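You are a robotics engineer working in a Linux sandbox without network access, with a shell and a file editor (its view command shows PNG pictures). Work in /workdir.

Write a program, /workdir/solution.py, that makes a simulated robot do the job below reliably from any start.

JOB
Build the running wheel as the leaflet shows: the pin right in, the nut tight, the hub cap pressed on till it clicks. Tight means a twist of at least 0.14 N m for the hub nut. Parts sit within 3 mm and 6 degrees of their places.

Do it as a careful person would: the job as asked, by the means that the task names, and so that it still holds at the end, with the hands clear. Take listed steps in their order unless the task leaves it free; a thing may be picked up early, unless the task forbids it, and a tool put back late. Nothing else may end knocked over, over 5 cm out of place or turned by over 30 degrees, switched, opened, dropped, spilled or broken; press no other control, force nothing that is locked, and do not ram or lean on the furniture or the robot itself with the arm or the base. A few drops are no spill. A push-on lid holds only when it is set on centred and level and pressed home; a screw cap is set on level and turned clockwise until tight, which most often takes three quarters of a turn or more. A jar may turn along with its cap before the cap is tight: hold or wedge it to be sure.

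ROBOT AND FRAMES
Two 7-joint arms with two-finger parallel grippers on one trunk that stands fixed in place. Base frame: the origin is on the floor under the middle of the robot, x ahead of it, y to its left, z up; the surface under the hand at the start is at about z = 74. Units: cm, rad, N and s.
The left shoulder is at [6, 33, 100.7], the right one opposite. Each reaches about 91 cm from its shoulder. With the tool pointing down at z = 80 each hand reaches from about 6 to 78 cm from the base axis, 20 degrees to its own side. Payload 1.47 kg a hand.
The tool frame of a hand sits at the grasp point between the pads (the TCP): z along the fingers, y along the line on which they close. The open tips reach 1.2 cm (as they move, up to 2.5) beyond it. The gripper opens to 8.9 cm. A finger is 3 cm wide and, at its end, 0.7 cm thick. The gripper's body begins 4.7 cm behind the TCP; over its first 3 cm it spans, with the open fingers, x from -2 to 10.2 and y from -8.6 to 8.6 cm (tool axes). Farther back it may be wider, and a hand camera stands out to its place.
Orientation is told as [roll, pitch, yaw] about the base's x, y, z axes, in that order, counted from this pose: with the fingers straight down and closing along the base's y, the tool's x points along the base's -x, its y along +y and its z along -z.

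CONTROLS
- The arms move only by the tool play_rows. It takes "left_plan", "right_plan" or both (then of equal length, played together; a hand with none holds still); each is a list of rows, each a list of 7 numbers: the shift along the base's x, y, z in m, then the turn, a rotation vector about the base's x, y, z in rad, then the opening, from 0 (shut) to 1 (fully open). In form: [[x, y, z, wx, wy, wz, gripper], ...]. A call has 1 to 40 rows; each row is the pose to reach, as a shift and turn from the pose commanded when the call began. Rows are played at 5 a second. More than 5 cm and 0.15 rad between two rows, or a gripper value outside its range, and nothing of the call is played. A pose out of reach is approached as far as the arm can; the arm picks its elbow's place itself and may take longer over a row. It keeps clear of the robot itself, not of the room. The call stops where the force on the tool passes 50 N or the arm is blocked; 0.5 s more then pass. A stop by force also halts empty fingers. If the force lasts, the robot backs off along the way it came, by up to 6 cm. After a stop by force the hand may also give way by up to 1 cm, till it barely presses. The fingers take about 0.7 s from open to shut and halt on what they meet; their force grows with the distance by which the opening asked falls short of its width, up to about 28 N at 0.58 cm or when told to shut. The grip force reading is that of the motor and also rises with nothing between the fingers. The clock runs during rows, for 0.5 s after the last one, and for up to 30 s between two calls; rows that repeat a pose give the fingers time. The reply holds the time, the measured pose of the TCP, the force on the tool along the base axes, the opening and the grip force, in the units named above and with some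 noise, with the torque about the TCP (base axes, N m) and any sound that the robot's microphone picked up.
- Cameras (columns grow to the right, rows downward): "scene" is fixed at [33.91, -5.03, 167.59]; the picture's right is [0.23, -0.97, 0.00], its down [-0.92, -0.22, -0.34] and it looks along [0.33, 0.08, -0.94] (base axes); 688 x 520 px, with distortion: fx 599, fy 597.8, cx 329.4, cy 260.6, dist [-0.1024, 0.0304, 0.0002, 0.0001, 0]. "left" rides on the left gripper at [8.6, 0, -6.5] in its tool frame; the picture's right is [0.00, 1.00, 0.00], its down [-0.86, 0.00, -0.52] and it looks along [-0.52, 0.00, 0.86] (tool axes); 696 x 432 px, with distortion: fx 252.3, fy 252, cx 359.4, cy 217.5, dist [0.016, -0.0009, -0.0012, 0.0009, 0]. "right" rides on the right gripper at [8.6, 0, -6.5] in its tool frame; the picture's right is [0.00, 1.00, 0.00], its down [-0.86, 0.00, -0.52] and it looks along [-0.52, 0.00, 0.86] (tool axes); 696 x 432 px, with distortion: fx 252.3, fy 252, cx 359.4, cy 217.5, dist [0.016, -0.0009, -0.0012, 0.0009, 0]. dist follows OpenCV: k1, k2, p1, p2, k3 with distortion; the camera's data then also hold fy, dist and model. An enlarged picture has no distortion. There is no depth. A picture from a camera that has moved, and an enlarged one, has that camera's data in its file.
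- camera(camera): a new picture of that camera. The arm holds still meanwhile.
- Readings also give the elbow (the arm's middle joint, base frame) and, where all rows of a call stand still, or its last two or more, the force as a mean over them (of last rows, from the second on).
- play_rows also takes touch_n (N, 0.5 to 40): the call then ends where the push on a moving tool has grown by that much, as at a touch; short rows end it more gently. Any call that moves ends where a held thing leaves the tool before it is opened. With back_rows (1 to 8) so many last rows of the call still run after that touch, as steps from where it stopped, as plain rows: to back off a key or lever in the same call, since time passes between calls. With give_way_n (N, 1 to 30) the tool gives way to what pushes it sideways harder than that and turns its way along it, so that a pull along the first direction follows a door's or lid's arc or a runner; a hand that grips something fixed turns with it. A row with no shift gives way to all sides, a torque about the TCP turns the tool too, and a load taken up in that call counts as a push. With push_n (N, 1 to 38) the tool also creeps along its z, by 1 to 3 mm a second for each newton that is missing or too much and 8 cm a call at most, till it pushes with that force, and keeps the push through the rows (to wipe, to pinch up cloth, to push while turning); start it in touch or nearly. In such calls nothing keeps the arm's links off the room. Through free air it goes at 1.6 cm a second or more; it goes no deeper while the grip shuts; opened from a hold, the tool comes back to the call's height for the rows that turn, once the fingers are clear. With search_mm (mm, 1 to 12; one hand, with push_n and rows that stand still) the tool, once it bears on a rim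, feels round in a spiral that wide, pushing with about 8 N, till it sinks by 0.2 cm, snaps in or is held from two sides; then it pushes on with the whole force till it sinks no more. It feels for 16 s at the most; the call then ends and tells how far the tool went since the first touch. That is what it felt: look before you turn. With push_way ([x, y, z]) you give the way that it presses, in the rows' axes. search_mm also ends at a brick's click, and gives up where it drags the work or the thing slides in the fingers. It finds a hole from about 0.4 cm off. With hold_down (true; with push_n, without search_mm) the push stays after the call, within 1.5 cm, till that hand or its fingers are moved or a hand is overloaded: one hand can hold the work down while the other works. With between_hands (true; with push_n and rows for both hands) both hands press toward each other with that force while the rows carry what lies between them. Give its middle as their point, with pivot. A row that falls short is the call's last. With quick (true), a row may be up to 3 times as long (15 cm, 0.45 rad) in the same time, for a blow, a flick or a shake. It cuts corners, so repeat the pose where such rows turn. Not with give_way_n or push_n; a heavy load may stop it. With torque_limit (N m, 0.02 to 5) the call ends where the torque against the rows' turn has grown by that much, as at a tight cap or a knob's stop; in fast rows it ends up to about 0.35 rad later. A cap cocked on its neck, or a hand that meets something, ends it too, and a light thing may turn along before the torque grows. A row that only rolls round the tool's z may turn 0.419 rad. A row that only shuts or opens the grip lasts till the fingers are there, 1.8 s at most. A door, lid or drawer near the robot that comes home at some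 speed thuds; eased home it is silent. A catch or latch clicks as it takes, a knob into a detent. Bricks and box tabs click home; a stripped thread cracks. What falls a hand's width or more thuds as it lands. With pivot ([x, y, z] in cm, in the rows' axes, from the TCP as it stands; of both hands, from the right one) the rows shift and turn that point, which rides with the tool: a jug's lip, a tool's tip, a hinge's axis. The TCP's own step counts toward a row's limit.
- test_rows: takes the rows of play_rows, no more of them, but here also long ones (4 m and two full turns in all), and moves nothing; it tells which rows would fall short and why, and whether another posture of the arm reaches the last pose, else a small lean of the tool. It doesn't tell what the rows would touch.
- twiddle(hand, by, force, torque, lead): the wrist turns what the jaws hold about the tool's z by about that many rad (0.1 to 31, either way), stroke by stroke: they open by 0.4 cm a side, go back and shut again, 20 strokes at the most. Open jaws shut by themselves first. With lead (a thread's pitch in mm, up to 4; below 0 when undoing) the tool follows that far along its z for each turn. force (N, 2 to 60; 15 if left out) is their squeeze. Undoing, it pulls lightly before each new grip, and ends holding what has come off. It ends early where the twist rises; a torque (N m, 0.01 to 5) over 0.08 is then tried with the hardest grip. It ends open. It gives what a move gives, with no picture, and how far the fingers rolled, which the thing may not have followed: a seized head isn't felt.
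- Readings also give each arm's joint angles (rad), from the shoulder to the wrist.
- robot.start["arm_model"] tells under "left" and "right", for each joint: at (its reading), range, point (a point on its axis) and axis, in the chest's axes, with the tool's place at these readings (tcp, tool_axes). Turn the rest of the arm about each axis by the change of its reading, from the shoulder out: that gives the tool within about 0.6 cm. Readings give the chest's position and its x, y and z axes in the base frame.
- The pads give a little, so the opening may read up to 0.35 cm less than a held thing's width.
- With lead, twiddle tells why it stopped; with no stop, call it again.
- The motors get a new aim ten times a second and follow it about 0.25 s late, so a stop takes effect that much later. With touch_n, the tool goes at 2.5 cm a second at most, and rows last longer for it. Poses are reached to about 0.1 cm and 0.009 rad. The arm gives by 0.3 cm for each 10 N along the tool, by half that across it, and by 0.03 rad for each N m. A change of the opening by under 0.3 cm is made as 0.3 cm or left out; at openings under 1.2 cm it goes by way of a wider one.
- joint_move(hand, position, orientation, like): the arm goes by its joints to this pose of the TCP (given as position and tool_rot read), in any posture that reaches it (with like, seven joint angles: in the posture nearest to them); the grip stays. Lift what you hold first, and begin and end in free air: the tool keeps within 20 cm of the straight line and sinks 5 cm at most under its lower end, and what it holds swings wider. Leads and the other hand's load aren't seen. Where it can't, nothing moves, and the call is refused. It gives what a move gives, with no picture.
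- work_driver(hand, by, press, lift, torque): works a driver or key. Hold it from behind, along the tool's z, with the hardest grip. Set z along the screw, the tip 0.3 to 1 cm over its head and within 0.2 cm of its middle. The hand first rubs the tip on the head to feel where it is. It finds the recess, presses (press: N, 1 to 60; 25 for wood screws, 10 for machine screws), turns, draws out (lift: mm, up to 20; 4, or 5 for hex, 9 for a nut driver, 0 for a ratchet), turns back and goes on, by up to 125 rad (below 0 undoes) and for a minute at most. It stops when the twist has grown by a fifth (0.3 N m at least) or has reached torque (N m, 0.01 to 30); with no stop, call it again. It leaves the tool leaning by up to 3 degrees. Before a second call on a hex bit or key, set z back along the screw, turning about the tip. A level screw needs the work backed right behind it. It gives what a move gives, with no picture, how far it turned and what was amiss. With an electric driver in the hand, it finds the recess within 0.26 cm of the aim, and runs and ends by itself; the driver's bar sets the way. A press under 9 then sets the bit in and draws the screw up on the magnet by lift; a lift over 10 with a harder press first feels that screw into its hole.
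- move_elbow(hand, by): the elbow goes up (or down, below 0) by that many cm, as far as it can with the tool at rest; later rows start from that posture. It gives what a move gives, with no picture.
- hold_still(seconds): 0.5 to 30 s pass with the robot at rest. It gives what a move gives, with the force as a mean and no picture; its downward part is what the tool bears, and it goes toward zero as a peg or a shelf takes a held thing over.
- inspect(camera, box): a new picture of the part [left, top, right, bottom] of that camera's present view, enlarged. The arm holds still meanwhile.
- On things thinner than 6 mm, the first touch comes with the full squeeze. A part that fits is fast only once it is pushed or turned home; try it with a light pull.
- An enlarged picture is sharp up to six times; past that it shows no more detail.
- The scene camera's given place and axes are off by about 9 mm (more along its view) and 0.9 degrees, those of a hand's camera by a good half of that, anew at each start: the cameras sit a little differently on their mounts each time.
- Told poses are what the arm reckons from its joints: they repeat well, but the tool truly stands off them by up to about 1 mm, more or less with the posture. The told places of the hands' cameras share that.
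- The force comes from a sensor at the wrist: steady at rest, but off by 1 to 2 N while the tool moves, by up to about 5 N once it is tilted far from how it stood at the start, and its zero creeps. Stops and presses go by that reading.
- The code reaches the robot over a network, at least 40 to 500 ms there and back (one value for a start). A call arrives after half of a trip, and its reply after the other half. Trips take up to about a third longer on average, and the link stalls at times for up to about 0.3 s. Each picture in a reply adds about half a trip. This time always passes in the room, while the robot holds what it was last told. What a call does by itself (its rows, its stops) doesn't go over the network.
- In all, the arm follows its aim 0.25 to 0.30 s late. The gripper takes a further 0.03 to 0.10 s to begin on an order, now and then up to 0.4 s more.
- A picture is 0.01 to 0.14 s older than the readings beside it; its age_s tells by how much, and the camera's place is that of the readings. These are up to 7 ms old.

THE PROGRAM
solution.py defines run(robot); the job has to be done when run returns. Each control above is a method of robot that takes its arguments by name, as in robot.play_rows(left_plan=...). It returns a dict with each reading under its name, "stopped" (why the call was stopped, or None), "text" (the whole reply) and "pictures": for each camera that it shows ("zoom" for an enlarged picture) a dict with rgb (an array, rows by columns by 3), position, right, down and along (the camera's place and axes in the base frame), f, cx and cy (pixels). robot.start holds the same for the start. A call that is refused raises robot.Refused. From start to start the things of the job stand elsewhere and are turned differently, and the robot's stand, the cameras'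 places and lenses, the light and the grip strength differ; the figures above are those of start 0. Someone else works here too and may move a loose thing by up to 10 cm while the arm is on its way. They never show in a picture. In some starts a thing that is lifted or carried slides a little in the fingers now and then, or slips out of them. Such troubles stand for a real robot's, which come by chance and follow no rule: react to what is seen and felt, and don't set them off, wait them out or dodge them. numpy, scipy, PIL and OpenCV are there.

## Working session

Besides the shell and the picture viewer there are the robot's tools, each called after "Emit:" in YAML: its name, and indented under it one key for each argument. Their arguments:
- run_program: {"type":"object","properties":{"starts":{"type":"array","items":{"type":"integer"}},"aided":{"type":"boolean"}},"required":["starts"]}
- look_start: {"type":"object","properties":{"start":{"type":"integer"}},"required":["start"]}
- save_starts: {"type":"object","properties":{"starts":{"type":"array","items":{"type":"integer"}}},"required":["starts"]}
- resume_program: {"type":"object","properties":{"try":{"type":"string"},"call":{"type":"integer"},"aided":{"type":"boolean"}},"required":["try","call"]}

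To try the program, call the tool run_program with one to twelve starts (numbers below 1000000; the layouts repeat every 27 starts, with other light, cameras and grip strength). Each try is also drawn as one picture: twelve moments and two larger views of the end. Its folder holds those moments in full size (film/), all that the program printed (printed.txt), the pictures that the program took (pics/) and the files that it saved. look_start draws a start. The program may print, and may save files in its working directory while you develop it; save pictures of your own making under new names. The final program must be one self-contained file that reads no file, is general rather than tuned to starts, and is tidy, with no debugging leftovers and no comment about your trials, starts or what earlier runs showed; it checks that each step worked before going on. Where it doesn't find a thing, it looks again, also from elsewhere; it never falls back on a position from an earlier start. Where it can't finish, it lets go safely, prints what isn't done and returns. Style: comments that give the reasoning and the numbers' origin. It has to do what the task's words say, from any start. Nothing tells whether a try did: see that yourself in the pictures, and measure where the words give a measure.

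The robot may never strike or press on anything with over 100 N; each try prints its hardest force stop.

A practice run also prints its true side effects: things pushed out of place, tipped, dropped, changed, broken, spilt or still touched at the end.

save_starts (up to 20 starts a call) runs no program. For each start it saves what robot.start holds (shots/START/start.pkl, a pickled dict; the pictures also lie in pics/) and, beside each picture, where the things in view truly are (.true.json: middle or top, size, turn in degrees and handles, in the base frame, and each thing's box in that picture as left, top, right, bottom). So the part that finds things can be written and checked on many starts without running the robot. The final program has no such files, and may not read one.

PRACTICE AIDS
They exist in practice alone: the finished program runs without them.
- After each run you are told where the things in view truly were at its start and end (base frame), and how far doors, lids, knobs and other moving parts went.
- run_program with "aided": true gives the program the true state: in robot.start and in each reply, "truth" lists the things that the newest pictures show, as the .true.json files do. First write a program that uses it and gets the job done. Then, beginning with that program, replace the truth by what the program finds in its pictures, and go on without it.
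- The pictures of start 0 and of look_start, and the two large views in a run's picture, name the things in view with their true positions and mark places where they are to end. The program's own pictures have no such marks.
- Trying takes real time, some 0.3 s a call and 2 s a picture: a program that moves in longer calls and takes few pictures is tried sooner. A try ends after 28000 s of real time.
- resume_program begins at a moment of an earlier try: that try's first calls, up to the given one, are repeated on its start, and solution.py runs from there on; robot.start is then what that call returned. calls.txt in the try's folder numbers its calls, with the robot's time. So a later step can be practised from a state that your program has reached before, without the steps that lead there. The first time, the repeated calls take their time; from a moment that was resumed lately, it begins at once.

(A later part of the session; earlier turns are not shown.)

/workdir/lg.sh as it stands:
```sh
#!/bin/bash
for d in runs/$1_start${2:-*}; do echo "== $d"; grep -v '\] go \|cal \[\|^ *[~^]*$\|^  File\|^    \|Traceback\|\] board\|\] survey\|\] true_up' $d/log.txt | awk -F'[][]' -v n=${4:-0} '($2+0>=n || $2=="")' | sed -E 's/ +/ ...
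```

```bash
cd /workdir && ./lg.sh 036 2703 200 140 | grep -v '\] examine\|\] grip\|\] above\|SAVED\|\] refused\|advance -5.80 3' | sed -E 's/ ; [a-z]+ \[[^;]*;.* ; / ; /' | cut -c1-150 | awk 'NR<150'
```

```text
== runs/036_start2703
[142] pin seen 0.83
[162] load washer [-0.17 -0. 2.11] moved [-0.05 -0. 0.11] turned [-0.06 1.03 0. ] share 0.86 op 2.47 n 1
[163] held [ 0.82 -1.02 7.44]
[170] load washer [-0.15 -0. 2.1 ] moved [ 0.01 -0. -0.01] turned [-0.02 0.05 0. ] share 1.01 op 2.47 n 1
[170] tip [-0.07 0.01 -0.03] 0.86 [60.98 14.24 88.31]
[174] advance -5.50 4 short -0.02 [ 4.2 -4. -1.2]
[175] advance -1.60 10 short -0.01 [ 3.6 -4.2 0.5]
[185] advance -0.40 5 short 0.71 [ 3.3 -4.9 -1.1]
[185] home washer 0.01 [69.35 14.3 90.87]
[186] T washer [67.2, 14.3, 88.5] -90.0 90
[207] load spacer [-0.89 -0.01 2.37] moved [-0.04 -0.01 0.05] turned [0.19 0.41 0.03] share 0.82 op 1.56 n 1
[232] load spacer [ 0.02 -0. 2.02] moved [ 0.01 -0. 0.05] turned [ 0.08 1.77 -0. ] share 0.93 op 1.60 n 1
[238] load spacer [ 0.03 -0.01 2.01] moved [ 0.01 -0. -0.01] turned [ 0.06 0.05 -0. ] share 0.89 op 1.60 n 1
[238] tip [ 0.09 -0.01 -0.02] 0.76 [61.03 14.28 88.29]
[240] advance -5.50 4 short 0.31 [ 5.1 -4.5 -0.1]
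[241] advance -2.00 10 short 0.11 [ 2.5 -5. 2.4]
[250] advance -1.60 5 short 0.66 [ 3.9 -4.6 -1.2]
[250] home spacer -0.04 [69.36 14.3 90.87]
[251] T washer [67.2, 14.3, 88.5] -90.0 90 ; spacer [66.4, 14.3, 88.5] -89.0 90
[270] load bearing [ 0.03 -0.01 2. ] moved [ 0.01 -0.01 0.03] turned [-0.01 0.01 -0. ] share 0.92 op 2.17 n 1
[277] load bearing [ 0.04 -0.01 2. ] moved [ 0. -0. -0.] turned [ 0.02 -0.33 0. ] share 0.81 op 2.17 n 1
[277] tip [0.09 0.02 0.05] 0.85 [60.96 14.29 88.34]
[281] advance -5.50 4 short 1.48 [ 4.3 -4.4 -1.1]
[282] wring 15 0.12 2.79 goal 1.10 [-11.7 -8.7 5.1] 2.13 [69.69 14.53 90.9 ] None
[283] T washer [67.5, 14.5, 88.5] -91.0 88 ; bearing [63.5, 14.6, 88.6] -89.0 89
[283] remedy 2.79 [-11.7 -8.7 5.1]
[284] wring 17 2.79 5.82 goal 3.40 [-12.8 -9.1 4.4] 2.13 [69.82 14.63 90.89] None
[285] T washer [67.7, 14.6, 88.5] -91.0 88 ; bearing [65.9, 14.7, 88.6] -90.0 88
[296] advance -2.30 5 short 0.72 [ 3.3 -5. -1.2]
[296] home bearing 0.02 [69.43 14.45 90.85]
[297] T washer [67.3, 14.4, 88.5] -90.0 90 ; spacer [66.5, 14.4, 88.5] -90.0 90 ; bearing [65.5, 14.5, 88.5] -90.0 90
[322] load drum [-0.04 -0.01 3.08] moved [-0. -0.01 0.07] turned [-0.23 0.12 0. ] share 0.86 op 3.34 n 1
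[339] steady upright [68.15 14.4 75.84] tilt 0.3 yaw 0.2 share 0.67 err [ 0.01 -0.01 -0.08] (90 yaw -90.0)
[343] held [-0.9 0.56 5.34]
[350] stand upright [68.09 14.53 75.7 ] tilt 0.5 yaw 0.1 share 0.86 err [-0.04 0.11 -0.17] (90 yaw -90.0)
[350] [0.09 0.54 0.12]
[364] tip [ 0.12 -0.05 -0.03] 0.84 [61.23 14.42 88.28]
[380] load drum [ 0.01 -0.02 3.08] moved [-0.01 -0.02 0.07] turned [-0.05 -0.12 -0. ] share 0.85 op 3.38 n 1
[384] load drum [ 0. -0.04 3.1 ] moved [-0.01 -0.02 0.02] turned [-0.3 0.1 0.02] share 0.84 op 3.38 n 1
[386] advance -5.50 4 short 0.03 [ 4. -4.6 -1.7]
[387] advance -2.50 10 short 0.40 [-3.1 -6.4 1.6]
[396] advance -3.50 5 short 0.62 [ 3.7 -4.7 -0.9]
[396] home drum -0.08 [69.49 14.42 90.94]
[397] T washer [67.4, 14.4, 88.5] -90.0 90 ; drum [62.7, 14.4, 88.4] 89.0 90
[416] load bearing [-0.02 -0.01 1.93] moved [-0.02 -0.01 0.02] turned [-0.12 -0.23 0. ] share 0.91 op 2.17 n 1
[424] load bearing [-0. -0.01 1.92] moved [ 0.01 0. -0. ] turned [-0.01 -0.88 0. ] share 0.88 op 2.17 n 1
[424] tip [ 0.07 -0.01 0.03] 0.71 [61.2 14.39 88.31]
[426] advance -5.50 4 short 1.45 [ 4.3 -4.9 -1.5]
[427] wring 15 0.15 1.86 goal 1.10 [-11.1 -9.8 4.4] 2.13 [69.91 14.66 90.94] None
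[428] T washer [67.8, 14.6, 88.5] -92.0 89 ; drum [62.9, 14.7, 88.4] 81.0 94
[428] remedy 1.86 [-11.1 -9.8 4.4]
[429] wring 17 1.86 2.78 goal 1.90 [-17.4 -11.1 6.1] 2.13 [70.17 14.79 90.97] None
[430] T washer [68.1, 14.8, 88.5] -92.0 88 ; drum [63.4, 14.8, 88.5] 90.0 91
[442] advance -3.80 5 short 1.92 [ 2.5 -4.8 -0.8]
[442] home bearing 1.22 [69.6 14.54 90.92]
[443] T washer [67.5, 14.5, 88.5] -90.0 91 ; drum [62.7, 14.6, 88.2] 86.0 95
[444] wring 17 1.38 2.80 goal 2.94 [-12.8 -9.3 3.7] 0.76 [70.04 14.76 90.91] None
[445] T washer [68.0, 14.7, 88.5] -92.0 89 ; drum [63.3, 14.9, 88.5] 89.0 90
[446] wring 17 2.80 2.93 goal 2.94 [-1.3 -6.8 -2. ] 1.18 [69.87 14.66 90.89] stopped in row 7 (right hand): the held thing left the tool; the commande
[447] T washer [67.8, 14.7, 88.5] -91.0 90 ; drum [63.2, 14.7, 88.4] 90.0 91
[455] advance -3.80 5 short 0.44 [ 3.4 -5.2 -0.8]
[455] home bearing -0.26 [69.61 14.55 90.9 ]
[456] T washer [67.5, 14.6, 88.5] -90.0 91 ; drum [62.9, 14.6, 88.3] 89.0 92
[478] load washer [-0.06 -0. 2.04] moved [-0. -0. 0.02] turned [-0.08 1.28 0. ] share 0.93 op 2.47 n 1
[486] load washer [-0.05 -0. 2.04] moved [ 0.01 0. -0. ] turned [-0.05 -0.18 0. ] share 0.91 op 2.47 n 1
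[486] tip [-0. -0.05 0.45] 0.58 [61.25 14.43 88.76]
[488] advance -5.50 4 short 1.55 [ 4.2 -4.4 -1.1]
[489] remedy 2.77 [-1.7 -5.04 -0.42]
[499] advance -4.20 5 short 0.47 [ 3.5 -5.2 -0.9]
[499] home washer -0.23 [69.59 14.47 90.87]
[500] T washer [64.0, 14.5, 88.4] -90.0 91 ; drum 
[520] load nut [-0.04 -0. 2.1 ] moved [-0.02 -0. 0.03] turned [-0.06 -1.7 -0. ] share 0.69 op 2.85 n 8
[528] load nut [-0.06 -0. 2.1 ] moved [-0.02 -0. -0. ] turned [-0.02 -1.07 -0. ] share 0.76 op 2.85 n 15
[528] tip [-0.2 0.13 -0.46] 0.87 [61.11 14.5 88.3 ]
[532] advance -6.15 4 short 0.06 [ 4. -4.5 -1.8]
[533] back 3.07 [-0.8 -6.6 0.8]
[534] T washer [64.1, 14.6, 88.5] -90.0 91 ; washer [67.6, 14.6, 88.5] -91.0 90 ; nut [62.3, 14.6, 88.5] 89.0 90
[535] on 3.20 [-3.7 -7.6 2.4]
[536] T washer [64.1, 14.6, 88.5] -90.0 91 ; washer [67.7, 14.6, 88.5] -91.0 90 ; nut [62.5, 14.6, 88.5] 90.0 90
[537] pull 3.20 [ 6.34 -3.58 -0.82]
[538] T washer [63.9, 14.5, 88.4] -90.0 92 ; washer [67.5, 14.5, 88.5] -90.0 91 ; nut [62.3, 14.5, 88.4] 88.0 91
[544] twiddle 0.17 0.00 the grip shut on nothing
[545] T washer [64.0, 14.5, 88.4] -90.0 92 ; washer [67.5, 14.4, 88.5] -90.0 91 ; nut [62.3, 14.5, 88.4] 89.0 91
[552] advance -5.60 5 short 1.24 [ 4.2 -5.4 -1.1]
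[552] nut home 0.54
[553] TROUBLE the nut is not tight
[560] advance -5.60 5 short 1.24 [ 3.4 -5. -1.5]
[564] twiddle 1.79 4.41 None
[565] T washer [63.8, 14.4, 88.4] -90.0 92 ; washer [67.4, 14.4, 88.5] -90.0 91 ; nut [62.5, 14.4, 88.4] -91.0 91
[566] twiddle 2.11 4.41 None
[567] T washer [63.8, 14.4, 88.4] -90.0 91 ; washer [67.4, 14.4, 88.5] -90.0 90 ; nut [62.8, 14.4, 88.4] 89.0 90
[568] twiddle 2.13 4.33 the twist at the wrist rose to the torque asked for
[569] T washer [63.7, 14.4, 88.4] -90.0 91 ; washer [67.4, 14.4, 88.5] -90.0 91 ; nut [62.8, 14.4, 88.4] 90.0 90
[577] advance -5.60 5 short 0.58 [ 4. -4.9 -1.2]
[577] nut home -0.12
[597] load cap [ 0.41 -0. 2.92] moved [-0.02 -0. -0.01] turned [-0. 0.45 0. ] share 0.83 op 1.75 n 1
[621] load cap [ 0.01 -0. 2.3 ] moved [-0.01 -0. -0.01] turned [-0.04 1.54 0.17] share 0.89 op 1.79 n 1
[643] load cap [0.06 0. 2.19] moved [-0. 0. 0.06] turned [ 0.02 -0.19 0. ] share 0.86 op 1.75 n 1
[649] load cap [0.03 0. 2.2 ] moved [-0.02 -0. 0.01] turned [ 0.05 -0.76 0. ] share 0.83 op 1.75 n 1
[649] tip [ 0.07 -0.04 -0.04] 0.69 [61.26 14.42 88.25]
[653] advance -6.20 4 short 0.11 [ 4.7 -4.5 -1.1]
[654] cap 12 0.83 [-9.53 -9.52 3.2 ] [69.83 14.64 90.8 ] [7.11 1.19 4.73] 0
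[655] T upright [65.4, 14.6, 83.3] -91.0 89 ; nut [63.2, 14.7, 88.6] 88.0 89 ; cap [61.6, 14.8, 88.6] -90.0 91
[656] cap 18 0.97 [-15.51 -11.51 5.36] [70.03 14.73 90.86] [11.13 1.67 5.22] 1
[657] T upright [65.5, 14.6, 83.3] -91.0 88 ; nut [63.4, 14.8, 88.7] 88.0 88 ; cap [61.9, 14.8, 88.7] -90.0 90
```

```bash
cd /workdir && for d in runs/036_*; do echo $d; grep -h '\] back\|\] on \|\] pull\|twiddle\|nut home\|advance -6.15\|remedy' $d/log.txt | awk '/advance -6.15/{f=1} f' | sed -E 's/ +/ /g; s/the twist at the wrist rose to the torque asked for/TIGHT/; s/the grip shut on //' | cut -c1-48 | tr '\n' '|'; echo; done; grep -h '^\[53[0-9]\]\|^\[54[0-4]\]' runs/036_start2703/moves.txt | sed -E 's/ +/ /g; s/ q\[.*Lp/ Lp/' | cut -c1-260
```

```text
runs/036_start2703
[532] advance -6.15 4 short 0.06 [ 4. -4.5 -1.8]|[533] back 3.07 [-0.8 -6.6 0.8]|[535] on 3.20 [-3.7 -7.6 2.4]|[537] pull 3.20 [ 6.34 -3.58 -0.82]|[544] twiddle 0.17 0.00 nothing|[552] nut home 0.54|[564] twiddle 1.79 4.41 None|[566] twiddle 2.11 4.41 None|[568] twiddle 2.13 4.33 TIGHT|[577] nut home -0.12|
runs/036_start2705
[548] advance -6.15 4 short -0.04 [-0.6 -0.4 -0.|[549] back 1.98 [-1.4 -1.3 0.3]|[551] on 2.10 [-5.4 -1.2 3.3]|[553] pull 2.07 [4.78 1.94 0.54]|[560] twiddle -0.05 0.00 nothing|[568] nut home 0.54|[580] twiddle 1.77 4.37 None|[582] twiddle 2.04 4.33 None|[584] twiddle 2.01 4.25 TIGHT|[593] nut home -0.14|
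runs/036_start2706

runs/036_start2714
[668] advance -6.15 4 short 0.09 [ 0. -0.5 -0.5]|[669] back 2.01 [-2.5 0.3 1.2]|[671] on 2.14 [-3.5 -1.7 3. ]|[673] pull 2.13 [ 6.98 2.26 -1.41]|[680] twiddle -0.07 0.00 nothing|[688] nut home 0.55|[701] twiddle 1.69 4.32 None|[703] twiddle 2.14 4.24 None|[705] twiddle 2.15 4.24 TIGHT|[715] nut home -0.12|
runs/036_start2716
[586] advance -6.15 4 short -0.04 [-0.1 0.2 -0.2|[587] back 2.13 [-0.4 0.7 -0.8]|[589] on 2.20 [-4.8 -1.2 1.8]|[591] pull 2.20 [ 7.64 2.6 -2.17]|[598] twiddle -0.01 0.00 nothing|[607] nut home 0.56|[618] twiddle 1.71 4.32 None|[620] twiddle 1.96 4.25 None|[622] twiddle 1.92 4.27 TIGHT|[632] nut home -0.13|
runs/036_start2718
[606] advance -6.15 4 short -0.04 [-0.1 0.5 0.7]|[607] back 1.96 [-2.8 -0.5 0.9]|[609] on 2.08 [-4.7 -0.4 4.7]|[611] pull 2.05 [7.91 5. 1.11]|[618] twiddle -0.04 0.00 nothing|[628] nut home 0.52|[640] twiddle 1.51 4.25 None|[642] twiddle 1.80 4.25 None|[644] twiddle 1.71 4.25 TIGHT|[653] nut home -0.12|
runs/036_start2725

runs/036_start2726
[606] advance -6.15 4 short 0.38 [-0.8 -0.2 -0.9|[607] back 1.37 [-3.5 -2.5 2.4]|[609] on 1.52 [-4.7 -1.4 5.7]|[611] pull 1.51 [7.24 2.68 2.29]|[618] twiddle 0.18 1.28 it turns too hard, or th|[627] nut home 0.54|[638] twiddle 1.59 4.39 None|[640] twiddle 1.73 4.39 None|[642] twiddle 1.75 4.32 TIGHT|[652] nut home -0.11|
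[530] 784.0 r p[57.79 14.58 88.21] z[ 1. -0. 0.05] y[-0. -1. -0.] op 2.85 F[ 4.6 -4.8 -1.2] T[-0.04 -0.22 0.7 ] Lp[69.57 14.41 90.86] LF[-0.1 0.4 6.3]
[531] 784.9 r p[57.8 14.43 88.23] z[1. 0.01 0.04] y[ 0.01 -1. 0. ] op 2.85 F[ 4.5 -4.7 -1.5] T[-0.03 -0.24 0.7 ] Lp[69.57 14.41 90.86] LF[-0.2 0.4 6.4]
[532] 787.1 r p[59.21 14.46 88.24] z[1. 0.01 0.04] y[ 0.01 -1. 0. ] op 2.85 F[ 4. -4.5 -1.8] T[-0.03 -0.18 0.73] Lp[69.59 14.41 90.86] LF[0.3 0.3 6.4]
[533] 794.1 r p[61.51 14.66 88.45] z[ 1. -0.05 -0.02] y[-0.01 0.24 -0.97] op 2.89 F[-0.8 -6.6 0.8] T[ 0.33 -0.19 0.65] Lp[69.71 14.59 90.86] LF[3.7 1.7 6. ]
[535] 801.6 r p[61.69 14.64 88.44] z[ 1. -0. 0.05] y[-0. -1. 0.01] op 2.89 F[-3.7 -7.6 2.4] T[-0.06 -0.36 0.62] Lp[69.76 14.59 90.85] LF[5.8 0.9 5.6]
[537] 804.0 r p[61.5 14.51 88.34] z[1. 0. 0.05] y[ 0. -1. 0.] op 2.89 F[ 6.34 -3.58 -0.82] T[-0.05 -0.39 0.74] Lp[69.57 14.43 90.86] LF[0.1 0.8 6.1]
[539] 805.0 r p[61.55 14.57 88.37] z[1. 0. 0.05] y[ 0. -1. 0.] op 2.89 F[-0.8 -6.7 3. ] T[-0.05 -0.34 0.63] Lp[69.63 14.52 90.84] LF[2.2 1. 5.6]
[540] 806.2 r p[61.88 14.44 88.2 ] z[1. 0.01 0.04] y[ 0.01 -1. 0. ] op 3.76 F[ 3.62 -5.28 -0.22] T[-0.03 -0.19 0.74] Lp[69.59 14.47 90.84] LF[0.4 0.9 6.1]
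[541] 807.5 r p[58.99 14.5 88.3 ] z[1. 0.01 0.04] y[ 0.01 -1. 0. ] op 3.76 F[ 4.8 -4.8 -1.2] T[-0.03 -0.21 0.73] Lp[69.6 14.44 90.86] LF[0.4 0.8 6.1]
[542] 809.1 r p[59.13 14.5 88.23] z[ 1. -0. -0.01] y[-0. -1. -0.01] op 3.76 F[ 4.7 -4.6 -1.1] T[ 0. -0.17 0.68] Lp[69.6 14.43 90.86] LF[0.3 0.8 6.2]
[543] 810.0 r p[59.01 14.49 88.37] z[ 1. 0. -0.01] y[ 0. -1. -0.01] op 3.76 F[ 4.7 -4.5 -1.3] T[ 0.01 -0.2 0.66] Lp[69.59 14.42 90.86] LF[0.3 0.7 6.3]
[544] 812.4 r p[58.9 14.5 88.36] z[ 1. 0. -0.01] y[ 0. -1. 0.] op 0.00 F[ 2.9 -4.22 -1.12] T[ 0. -0.19 0.71] Lp[69.62 14.41 90.86] LF[1. 0.4 5.9]fingers rolled: 0.0 | strokes: 0 | stopped: the grip shut on nothing
```

```bash
cd /workdir; wc -l src/*; cat src/50_build*
```

```text
   80 src/10_math.py
  161 src/20_vision.py
  186 src/25_shapes.py
   57 src/27_colour.py
   65 src/28_poses.py
  199 src/30_arm.py
  270 src/35_bench.py
  267 src/40_handle.py
  453 src/50_build.py
   56 src/60_run.py
 1794 total


# ---------------------------------------------------------------- the leaflet's steps

ON_AXLE = turn(Y, -90)                      # axes of a round part on the axle, in the stand's frame
# The left hand's pose on the upright: set back so that the drum clears it, and leaning a little for reach.
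STEADY_AT, STEADY_AXES = np.array([FACE + 2.0, 0, 15.1]), leaning(0, 4)
ASTRIDE = 1.2       # an opening that passes the 0.8 cm axle and bears on the narrowest ring
ROUND = [(1, 0), (-1, 0), (0, 1), (0, -1), (1, 1), (-1, -1), (1, -1), (-1, 1)]


class Builder(Hands):
    foot = None     # as it was seen together with the pin

    def aim(self, place, nominal):
        """The right tool's pose, near the axes `nominal`, that brings its load to the pose `place`."""
        load = self.right.load
        R = swing(nominal @ load.R[:, 2], place.R[:, 2]) @ nominal
        return place.p - R @ load.p, R

    def draw_back(self, way, step=2):
        self.right.shift(self.stand.R @ np.array(way, float), step)

    def fetch(self, shape):
        """Get a part into the right hand, held as it has to be fitted. One that lies on its side, out of reach
        or hemmed in is first moved to a free spot."""
        for _ in range(6):
            if self.right.load is not None:
                return
            thing = self.find(shape)
            plan = self.plan_grip(self.right, thing, fitting_grips(thing))
            if plan and self.stand and not self.holding:
                self.steady()
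                plan = self.plan_grip(self.right, thing, fitting_grips(thing))
            if plan:
                self.take(self.right, thing, plan)
            else:
                self.relocate(thing)
        raise Trouble("the %s could not be brought into a pose to grip" % shape.name)

    # Steps 1 and 2.

    def sight_socket(self, foot):
        """With the upright hovering over the socket, the left camera sees both at once, so that its own
        errors drop out of the way from one to the other."""
        arm = self.right
        views = [self.peer(self.left, foot.point(0, 2.5, SOCKET_TOP + 0.8), 9, 28,
                           [leaning(yaw, lean) for yaw in yaws for lean in (60, 70)], foot)
                 for yaws in ((-90, -82), (-60, -68))]
        self.park(self.left)
        moved = []
        for thing, side, sweep in (arm.held(), 1.8, [1, 0.4, 1.2]), (foot, SOCKET_SIDE, [0.8, 0.8, 0.4]):
            expected = HOLE.at([0, side, PIN_HEIGHT], turn(X, -90)).carried(thing.p, thing.R)
            hole, share = expected.fit(views, [0.6, 0.4, 0.4, 0, 0, 0], sweep=sweep, reaches=(6, 4, 3))
            dbg('hole', thing.name, hole.p, hole.p - expected.p, share)  #DBG
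            if share < SURE:
                raise Trouble("the %s was not seen where it should be" % thing.name)
            moved.append(thing.at(thing.p + hole.p - expected.p))
        arm.load = moved[0].within(arm.p, arm.R)
        return self.update(foot, moved[1])

    def raise_upright(self):
        arm = self.right
        if arm.load is None:
            # What lies close behind the foot would be hard to get at once the upright stands.
            for thing in self.lying("spacer") + self.lying("nut") + self.lying("cap"):
                if any(foot.distance(thing.p) < 6 and thing.p[0] > foot.p[0] for foot in self.lying("foot")):
                    self.relocate(self.find(thing))
        foot = self.find(FOOT, self.left)
        self.fetch(UPRIGHT)
        self.use(arm)
        R = foot.R @ arm.load.R.T
        self.go(arm, foot.point(0, 0, SOCKET_TOP + 5) - R @ arm.load.p, R)
        self.check_load(arm)
        R = foot.R @ arm.load.R.T
        arm.move(foot.point(0, 0, SOCKET_TOP + 1.5) - R @ arm.load.p, R, step=1.5, rest=2, touch_n=6)
        foot = self.sight_socket(foot)
        R = foot.R @ arm.load.R.T
        # The upright's chamfers forgive about a millimetre; a miss lands on the socket's rim and is tried aside.
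        for x, y in [(0, 0)] + ROUND:
            p = foot.point(0.13 * x, 0.13 * y, 0) - R @ arm.load.p
            arm.settle(p + (SOCKET_TOP + 0.5) * Z, R, step=0.5)
            arm.shift(-(SOCKET_TOP + 0.7) * Z, 0.3, touch_n=8)
            dbg('socket', x, y, arm.p - p, arm.force)  #DBG
            if arm.p[2] - p[2] < 0.5:
                break
            arm.move(p + (SOCKET_TOP + 1.2) * Z, R, step=0.5)
        else:
            raise Trouble("the upright did not go into the socket")
        # The foot is loose. If the left hand would not reach the upright, the stand is slid toward it.
        toward = unit((self.left.points[0] - foot.p) * [1, 1, 0])
        for distance in np.arange(0, 15, 0.5):
            if self.left.posture(foot.point(*STEADY_AT) + distance * toward + 2.5 * Z, foot.R @ STEADY_AXES) is not None:
                break
        if distance:
            arm.shift(0.25 * Z)
            arm.shift(distance * toward, 0.4, touch_n=15)
        dbg('slid', distance)  #DBG
        self.update(foot)
        self.stand, self.joined = foot.at(arm.held().p * [1, 1, 0] + foot.p[2] * Z), [FOOT, UPRIGHT]
        arm.load = None
        arm.jaws(6, 3)
        self.draw_back([-12, 0, 1])

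    # The left hand keeps the loose stand from sliding and tipping while parts are pushed on.

    def level_foot(self):
        """The upright has a degree of play in its socket; the foot's 1 cm plate lies flat on the board."""
        return FOOT.at(self.stand.p * [1, 1, 0] + (TABLE_Z + BOARD_TOP + 1) * Z, turn(Z, heading(self.stand.R[:, 0])))

    def find_stand(self):
        """Foot and upright from above, on the left hand's way to them. If they have been moved, from higher up."""
        def fit(view, sweep, yaws):
            foot = self.level_foot()
            fits = [STAND.at(foot.p, turn(Z, yaw) @ foot.R).fit([view], [1, 1, 0.03, 0.3, 0.3, 4], self.built()[2:],
                                                               sweep=[sweep, sweep, 0], reaches=(16, 9, 5, 3)) for yaw in yaws]
            stand, share = max(fits, key=lambda fit: fit[0].merit([view], fit[1]))
            dbg_found('steady', UPRIGHT.at(stand.p, stand.R), share)  #DBG
            found = share > (SURE + THERE) / 2      # wood on wood shows less of its outline than other parts
            if found:
                self.stand = stand
            return found

        for lean in 20, 35, 5:
            self.go(self.left, self.stand.point(*STEADY_AT) + [-3, 1, 7], self.stand.R @ STEADY_AXES)
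            if fit(self.left.zoom(self.stand.point(-1, 0, 9), 15), 2, (0, -6, 6)):
                return
            fit(self.look(self.left, self.stand.point(-3, 0, 6), 32, 36, lean), 11, range(-30, 31, 10))
        raise Trouble("the stand was not found")

    def steady(self, force=6):
        """Pressed down hard, the foot would stick while the top gives, and the stand would tip; 6 N let it follow."""
        arm, fresh = self.left, not self.holding
        if fresh:
            self.park(self.right)
            if arm.load is not None:
                self.set_down(arm)
            arm.jaws(6)
            self.find_stand()
            p, R = self.stand.point(*STEADY_AT), self.stand.R @ STEADY_AXES
            arm.move(p + 2.5 * Z, R)
            arm.settle(p, R, 0.06, step=1, touch_n=10)
            arm.jaws(0, 2)
            self.stand, self.holding = self.stand, force
            if abs(arm.opening - 3.5) > 0.35:
                self.let_go()
                raise Trouble("the left hand did not get hold of the upright")
        if fresh or self.holding != force:
            self.holding = force
            arm.play([arm.row()] * 8, push_n=force, push_way=[0, 0, -1], hold_down=True)
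            dbg('held', arm.force)  #DBG
        if fresh:
            self.sight_stand()

    def sight_stand(self):
        """Foot and upright, from two sides with the right camera; this gives the axle's direction."""
        arm, views = self.right, []
        for offset in (-16, -9, 1), (-17, 2, -2):
            self.go(arm, self.stand.point(*offset) + (AXLE_HEIGHT + 1) * Z, self.stand.R @ LEVEL)
            views.append(arm.zoom(self.stand.point(-3, 0, 10), 13))
        others = [self.left.hand()] + self.built()[:1] + self.built()[2:]
        stand, share = UPRIGHT.at(self.stand.p, self.stand.R).fit(views, [1, 1, 0.2, 1, 2, 3], others, sweep=[1, 1, 0])
        dbg_found('stand', stand, share); dbg('   ', np.degrees(rotvec(stand.R)))  #DBG
        if share > SURE:
            self.stand = stand
        if arm.load is None:
            self.feel_tip()
            self.fingers_to(AXLE_TIP - 7, 4.5)
            self.sight_tip()
            self.draw_back([-7, 0, 0])

    # Step 3.

    def insert_pin(self):
        arm = self.right
        self.fetch(PIN)
        self.steady(15)         # the pin is pushed low down, where only the foot's friction holds against it
        foot = self.level_foot()
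        home = PIN.at([0, -SOCKET_SIDE - 1, PIN_HEIGHT], turn(X, 90))

        def pose(out):
            """The tool's pose with the pin that far from home."""
            return self.aim(home.at(home.p - out * Y).carried(foot.p, foot.R), foot.R @ leaning(-90, -26))

        # The hole is seen once over the pin's head, and once beside its tip.
        self.go(arm, pose(8.5)[0] + 8.5 * Z, pose(8.5)[1])
        views = [arm.zoom(foot.point(0, -SOCKET_SIDE, PIN_HEIGHT), 5)]
        for attempt, rise in enumerate((0, 0, 0.25, -0.25)):      # the pin's pitch is what is seen least well
            arm.move(pose(7.6)[0] - 0.2 * Z, pose(7.6)[1], step=1.5, touch_n=8)
            views.append(arm.zoom(foot.point(0, -SOCKET_SIDE - 3, PIN_HEIGHT), 7))
            self.check_load(arm, views[-1])
            expected = HOLE.at([0, -SOCKET_SIDE, PIN_HEIGHT], turn(X, 90)).carried(foot.p, foot.R)
            hole, share = expected.fit(views[-1 if attempt else 0:], [0.5, 0.1 if attempt else 0.4, 0.2, 0, 0, 0],
                                       sweep=[0.8, 0.5 * (not attempt), 0.4], reaches=(6, 4, 3))
            dbg('hole', hole.p, hole.p - expected.p, share)  #DBG
            if share < THERE:
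                raise Trouble("the pin's hole was not seen")
            foot = foot.at(foot.p + hole.p - expected.p)
            arm.settle(pose(6.6)[0] + rise * Z, pose(6.6)[1], step=0.5)
            arm.shift(6.0 * foot.R[:, 1], 0.3, touch_n=6)
            out = (home.carried(foot.p, foot.R).p - arm.held().p) @ foot.R[:, 1]
            dbg('pin out', out, arm.force)  #DBG
            if out < 1.4:
                break
        else:
            arm.move(*pose(9), step=0.5)
            raise Trouble("the pin did not go into its hole")
        self.joined.append(home)
        self.foot, arm.load = foot, None
        arm.jaws(2.8, 2)

    def push_pin(self):
        """The fingers stood out past the pin's head, so the last bit is pushed with their shut tips."""
        arm, foot, home = self.right, self.foot, self.joined[2]
        R, inward = foot.R @ leaning(-90, -26), foot.R[:, 1]
        touching = foot.point(0, -SOCKET_SIDE - 2, PIN_HEIGHT + 0.2) - R @ [-1.45, 0, fingertips(0)]
        if norm(arm.p - touching) > 5:
            self.go(arm, touching - 3 * inward + 6 * Z, R)
        arm.move(touching - 2 * inward, R, step=1)
        arm.jaws(0, 2)
        for force in 10, 18, 26:
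            arm.shift(((touching - arm.p) @ inward + 0.05 * force) * inward, 0.2, touch_n=force)
            out = (touching - arm.p) @ inward
            dbg('pin pushed', out, arm.force)  #DBG
            if out < 0.3:
                break
        arm.shift(-3 * inward + Z, 1)
        arm.jaws(5)
        _, share = home.carried(foot.p, foot.R).fit([arm.zoom(foot.point(*home.p), 6)], [0.1, 1, 0.03, 0, 0, 0],
                                                    [foot], axes=foot.R, sweep=[0, 1.5, 0])
        dbg('pin seen', share)  #DBG
        arm.shift(-3 * inward + 8 * Z)
        if share < THERE:
            self.joined.pop()
            raise Trouble("the pin is not in its hole")
        if out > 0.3:
            raise Trouble("the pin stands %.0f mm out" % (10 * out))

    # Steps 4 to 11.

    def seat(self, shape):
        """Where a part belongs on the axle, in the stand's frame: against the parts that are on it already."""
        x = FACE - sum(np.ptp(BORE[part.name]) for part in self.joined[3:])
        return shape.at([x + BORE[shape.name][0], 0, AXLE_HEIGHT], ON_AXLE)

    def on_axle(self, x):
        """The right tool's pose with the mouth of its load's bore, or else its fingertips, at x on the axle."""
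        arm = self.right
        if arm.load is None:
            return self.stand.point(x - fingertips(arm.opening), 0, AXLE_HEIGHT), self.stand.R @ LEVEL
        place = arm.load.at([x + BORE[arm.load.name][0], 0, AXLE_HEIGHT], ON_AXLE)
        return self.aim(place.carried(self.stand.p, self.stand.R), self.stand.R @ LEVEL)

    def reached(self):
        """The x to which that point has come."""
        return (self.right.p - self.on_axle(0)[0]) @ self.stand.R[:, 0]

    def advance(self, x, force, step=0.2):
        """Along the axle to x, or till the push has grown to that force. Returns how far short it ended."""
        self.right.shift((x - self.reached()) * self.stand.R[:, 0], step, touch_n=force)
        dbg('advance', x, force, 'short', x - self.reached(), self.right.force)  #DBG
        return x - self.reached()

    def sight_tip(self):
        """The axle's tip is seen nearly end on, and then together with the load, so that what error there is
        in the camera's place is the same for both."""
        arm, views = self.right, []
        p, R = self.on_axle(AXLE_TIP - 7)
        self.go(arm, p - 3 * Z, R)
        views.append(arm.zoom(self.stand.point(AXLE_TIP + 0.5, 0, AXLE_HEIGHT), 5))
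        gap = 1.0 + (0 if arm.load is None else arm.load.solids[0].radii[0])        # the camera looks past its rim
        arm.move(*self.on_axle(AXLE_TIP - gap), step=2)
        views.append(arm.zoom(self.stand.point(AXLE_TIP - gap / 2 - 0.2, 0, AXLE_HEIGHT), 5))
        if arm.load is not None:
            self.check_load(arm, views[1])
        end, share = AXLE_END.at(self.stand.p, self.stand.R).fit(views, [0.2, 0.3, 0.3, 0, 0, 0], self.built()[3:],
                                                                 sweep=[0, 0.5, 0.5], reaches=(8, 5, 3))
        dbg('tip', end.p - self.stand.p, share, end.point(AXLE_TIP, 0, AXLE_HEIGHT))  #DBG
        if share < THERE:
            raise Trouble("the axle's tip was not seen")
        self.stand = self.stand.at(end.p)

    def feel_tip(self):
        """Touch the axle's tip with the shut fingers: that tells its x, which pictures from ahead hardly do."""
        self.fingers_to(AXLE_TIP - 1, 0)
        error = 1.3 - self.advance(AXLE_TIP + 1.3, 3)
        self.stand = self.stand.at(self.stand.point(error, 0, 0))

    def fingers_to(self, x, opening):
        """Bring the empty right hand's fingertips straight back to x on the axle, and set their opening there."""
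        arm = self.right
        if norm(across(arm.p - self.on_axle(x)[0], self.stand.R[:, 0])) > 2:
            self.go(arm, *self.on_axle(AXLE_TIP - 7))
        elif self.reached() > x + 0.1:
            self.draw_back([x - self.reached(), 0, 0], 1)
        if abs(arm.grip - opening) > 0.01:
            arm.jaws(opening, 2)
        arm.settle(*self.on_axle(x), within=0.08, tries=2, step=1.5)

    def gauge(self):
        """How far the last part stands short of its seat, felt with the fingertips astride the axle.
        A part that slides freely is pushed home by it."""
        self.feel_tip()
        self.fingers_to(AXLE_TIP - 0.6, ASTRIDE)
        return self.advance(self.back() + 0.7, 5) - 0.7

    def back(self):
        """The x of the last part's outer face, when it is seated; on the drum, that of the hub's rim."""
        seat = self.joined[-1]
        return seat.p[0] - (1.6 if seat.name == "drum" else BORE[seat.name][1])

    def twist(self, angles, force):
        """Roll the right hand about the axle through these angles, pushing along it. The wrist is near the
        clockwise end of its range here, so all of them are negative."""
        arm, along = self.right, self.stand.R[:, 0]
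        if arm.load is None:
            return arm.play([arm.row(spin=roll * arm.R[:, 2]) for roll in angles], push_n=force)
        return arm.play([arm.row(spin=roll * along) for roll in angles], push_n=force,
                        push_way=along.tolist(), pivot=(arm.held().p - arm.p).tolist())

    def wring(self, goal, force):
        """Push on to x = goal while twisting to and fro. A bearing grips the axle with some 25 N, about all
        that the pads hold; when it turns, most of that friction lies round the axle, and less moves it along."""
        arm = self.right
        stroke = -(np.r_[1:4, 2:-1:-1] * 0.4 if arm.load is None else np.r_[1:7, 5:-1:-1] * 0.14)
        for _ in range(8):
            before = self.reached()
            stopped = self.twist([*stroke, *stroke, 0], force)["stopped"]
            dbg('wring', force, before - AXLE_TIP, self.reached() - AXLE_TIP, 'goal', goal - AXLE_TIP, arm.force, arm.opening, self.left.p, stopped); trr(self,'bearing','drum','washer')  #DBG
            if stopped or self.reached() > goal or self.reached() < before + 0.12:
                break

    def enter(self, shape, depth):
        """Fetch a part and bring it at least that far onto the axle. If it meets the tip, feel round for the bore."""
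        arm = self.right
        self.fetch(shape)
        self.steady()
        if shape is DRUM:       # it hides the tip, which was sighted when the left hand took hold
            self.go(arm, *self.on_axle(AXLE_TIP - 4))
            self.check_load(arm)
        else:
            self.sight_tip()
        arm.settle(*self.on_axle(AXLE_TIP - 0.5), step=0.5)
        save(self, 's_%s%d' % (shape.name, len(self.joined)))  #DBG
        self.advance(AXLE_TIP + depth + 0.5, 4)
        remedies = [lambda: arm.play([arm.row()] * 2, push_n=8, search_mm=4)]
        if shape is BEARING:
            remedies = [lambda: self.wring(AXLE_TIP + depth, 15), *remedies, lambda: self.wring(AXLE_TIP + depth, 21)]
        for remedy in remedies:
            if self.reached() < AXLE_TIP + depth and arm.opening > 0.2:
                remedy()
                dbg('remedy', self.reached() - AXLE_TIP, arm.force)  #DBG
        if self.reached() < AXLE_TIP + depth or arm.opening < 0.2:
            self.draw_back([AXLE_TIP - 1.5 - self.reached(), 0, 0], 0.5)
            raise Trouble("the %s did not go on the axle" % shape.name)

    def release(self):
        """Let go of the part on the axle, easing off the push first so that the arm does not spring forward."""
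        arm = self.right
        push = -arm.force @ self.stand.R[:, 0]
        if push > 4:
            self.draw_back([-0.05 * push, 0, 0])       # both arms together give 0.05 cm for each newton
        self.joined.append(self.seat(arm.load))
        arm.load = None
        arm.jaws(arm.opening + 0.9, 2)

    def slide_on(self, shape):
        goal = self.seat(shape).p[0] - BORE[shape.name][0]
        self.enter(shape, 1.1)
        # The fingers stand out ahead of a small part, so they carry it to a centimetre from its seat.
        if shape is DRUM:
            self.advance(goal + 0.5, 10, 0.3)
        elif shape is BEARING:
            for force in 17, 22:
                if self.reached() < goal - 1.4:
                    self.wring(goal - 1.4, force)
        elif self.reached() < goal - 1.2:
            self.advance(goal - 0.9, 10, 0.4)
        self.release()

    def push_home(self):
        for force in 17, 22, 27, None:
            short = self.gauge()
            dbg('home', self.joined[-1].name, short, self.left.p); trr(self,'bearing','drum','washer','spacer')  #DBG
            if short < 0.2 or force is None:
                break
            self.wring(self.back() + 0.02 * force, force)       # the pads give that much
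        self.draw_back([AXLE_TIP - 8 - self.reached(), 0, 0], 1.5)
        if short > 0.45:        # less than that the nut draws up
            raise Trouble("the %s stands %.0f mm short of its seat" % (self.joined[-1].name, 10 * short))

    def start_nut(self):
        """Turn the nut back, then on, without letting go; a light pull tells whether it has taken the thread."""
        arm = self.right
        self.enter(NUT, 0.45)
        turns = np.arange(1, 33) * 0.14
        for force in 5, 9:
            self.twist(-turns, 3)
            dbg('back', self.reached() - AXLE_TIP, arm.force); trr(self,'nut','washer')  #DBG
            self.twist([*turns, turns[-1]], force)
            dbg('on', self.reached() - AXLE_TIP, arm.force); trr(self,'nut','washer')  #DBG
            arm.shift(-(0.05 * force + 0.45) * self.stand.R[:, 0], 0.15, rest=3)
            dbg('pull', self.reached() - AXLE_TIP, arm.force); trr(self,'nut','washer')  #DBG
            if arm.force @ self.stand.R[:, 0] > 3.5:
                arm.shift(0.45 * self.stand.R[:, 0])
                return self.release()
            self.advance(AXLE_TIP + 1.5, 3)
        self.draw_back([AXLE_TIP - 1.5 - self.reached(), 0, 0], 0.5)
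        raise Trouble("the nut did not take the thread")

    def tighten(self):
        """Run the nut up to 0.2 N m, well over the 0.14 asked for. It takes the thread, of about 2 mm pitch,
        1.5 cm from its seat."""
        arm = self.right
        short = 1.5 if self.reached() > AXLE_TIP - 1 else self.gauge()
        self.fingers_to(self.back() - short + 1.1, 3.8)
        for _ in range(8):
            reply = arm.read(self.robot.twiddle(hand="right", by=31, force=15, torque=0.2, lead=2))
            dbg('twiddle', self.reached() - AXLE_TIP, arm.opening, reply['stopped']); trr(self,'nut','washer')  #DBG
            if reply["stopped"] or self.reached() > self.back() + 1.9:
                break
        arm.grip = arm.opening
        short = self.gauge()
        dbg('nut home', short)  #DBG
        self.draw_back([AXLE_TIP - 8 - self.reached(), 0, 0], 1.5)
        if "torque asked for" not in str(reply["stopped"]) or short > 0.3:
            raise Trouble("the nut is not tight")

    def set_cap(self):
        """Push the cap on as hard as the pads allow."""
        arm = self.right
        arm.clicks = 0
        self.enter(CAP, 0.4)
        for force in 12, 18, 24:
            if not arm.clicks:
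                arm.play([arm.row()] * 6, push_n=force)
                dbg('cap', force, self.reached() - AXLE_TIP, arm.force, self.left.p, self.left.force, arm.clicks); trr(self,'nut','cap','upright')  #DBG
        self.release()

    def press_cap(self):
        """If it has not clicked yet, press on its nose with the shut fingers."""
        arm = self.right
        if not arm.clicks:
            self.fingers_to(self.back() - 1.2, 0)
            dbg('nose', self.advance(self.back() + 0.7, 4) - 0.7)  #DBG
        for force in 18, 24, 28, 32, 35, 38:
            if not arm.clicks:
                arm.play([arm.row()] * 7, push_n=force)
                dbg('press', force, self.reached() - self.back(), arm.force, self.left.p, self.left.force, arm.clicks); trr(self,'nut','cap','upright')  #DBG
        self.draw_back([-2, 0, 0], 0.4)
        self.draw_back([-7, 0, 0])
        if not arm.clicks:
            raise Trouble("the cap did not click")
```

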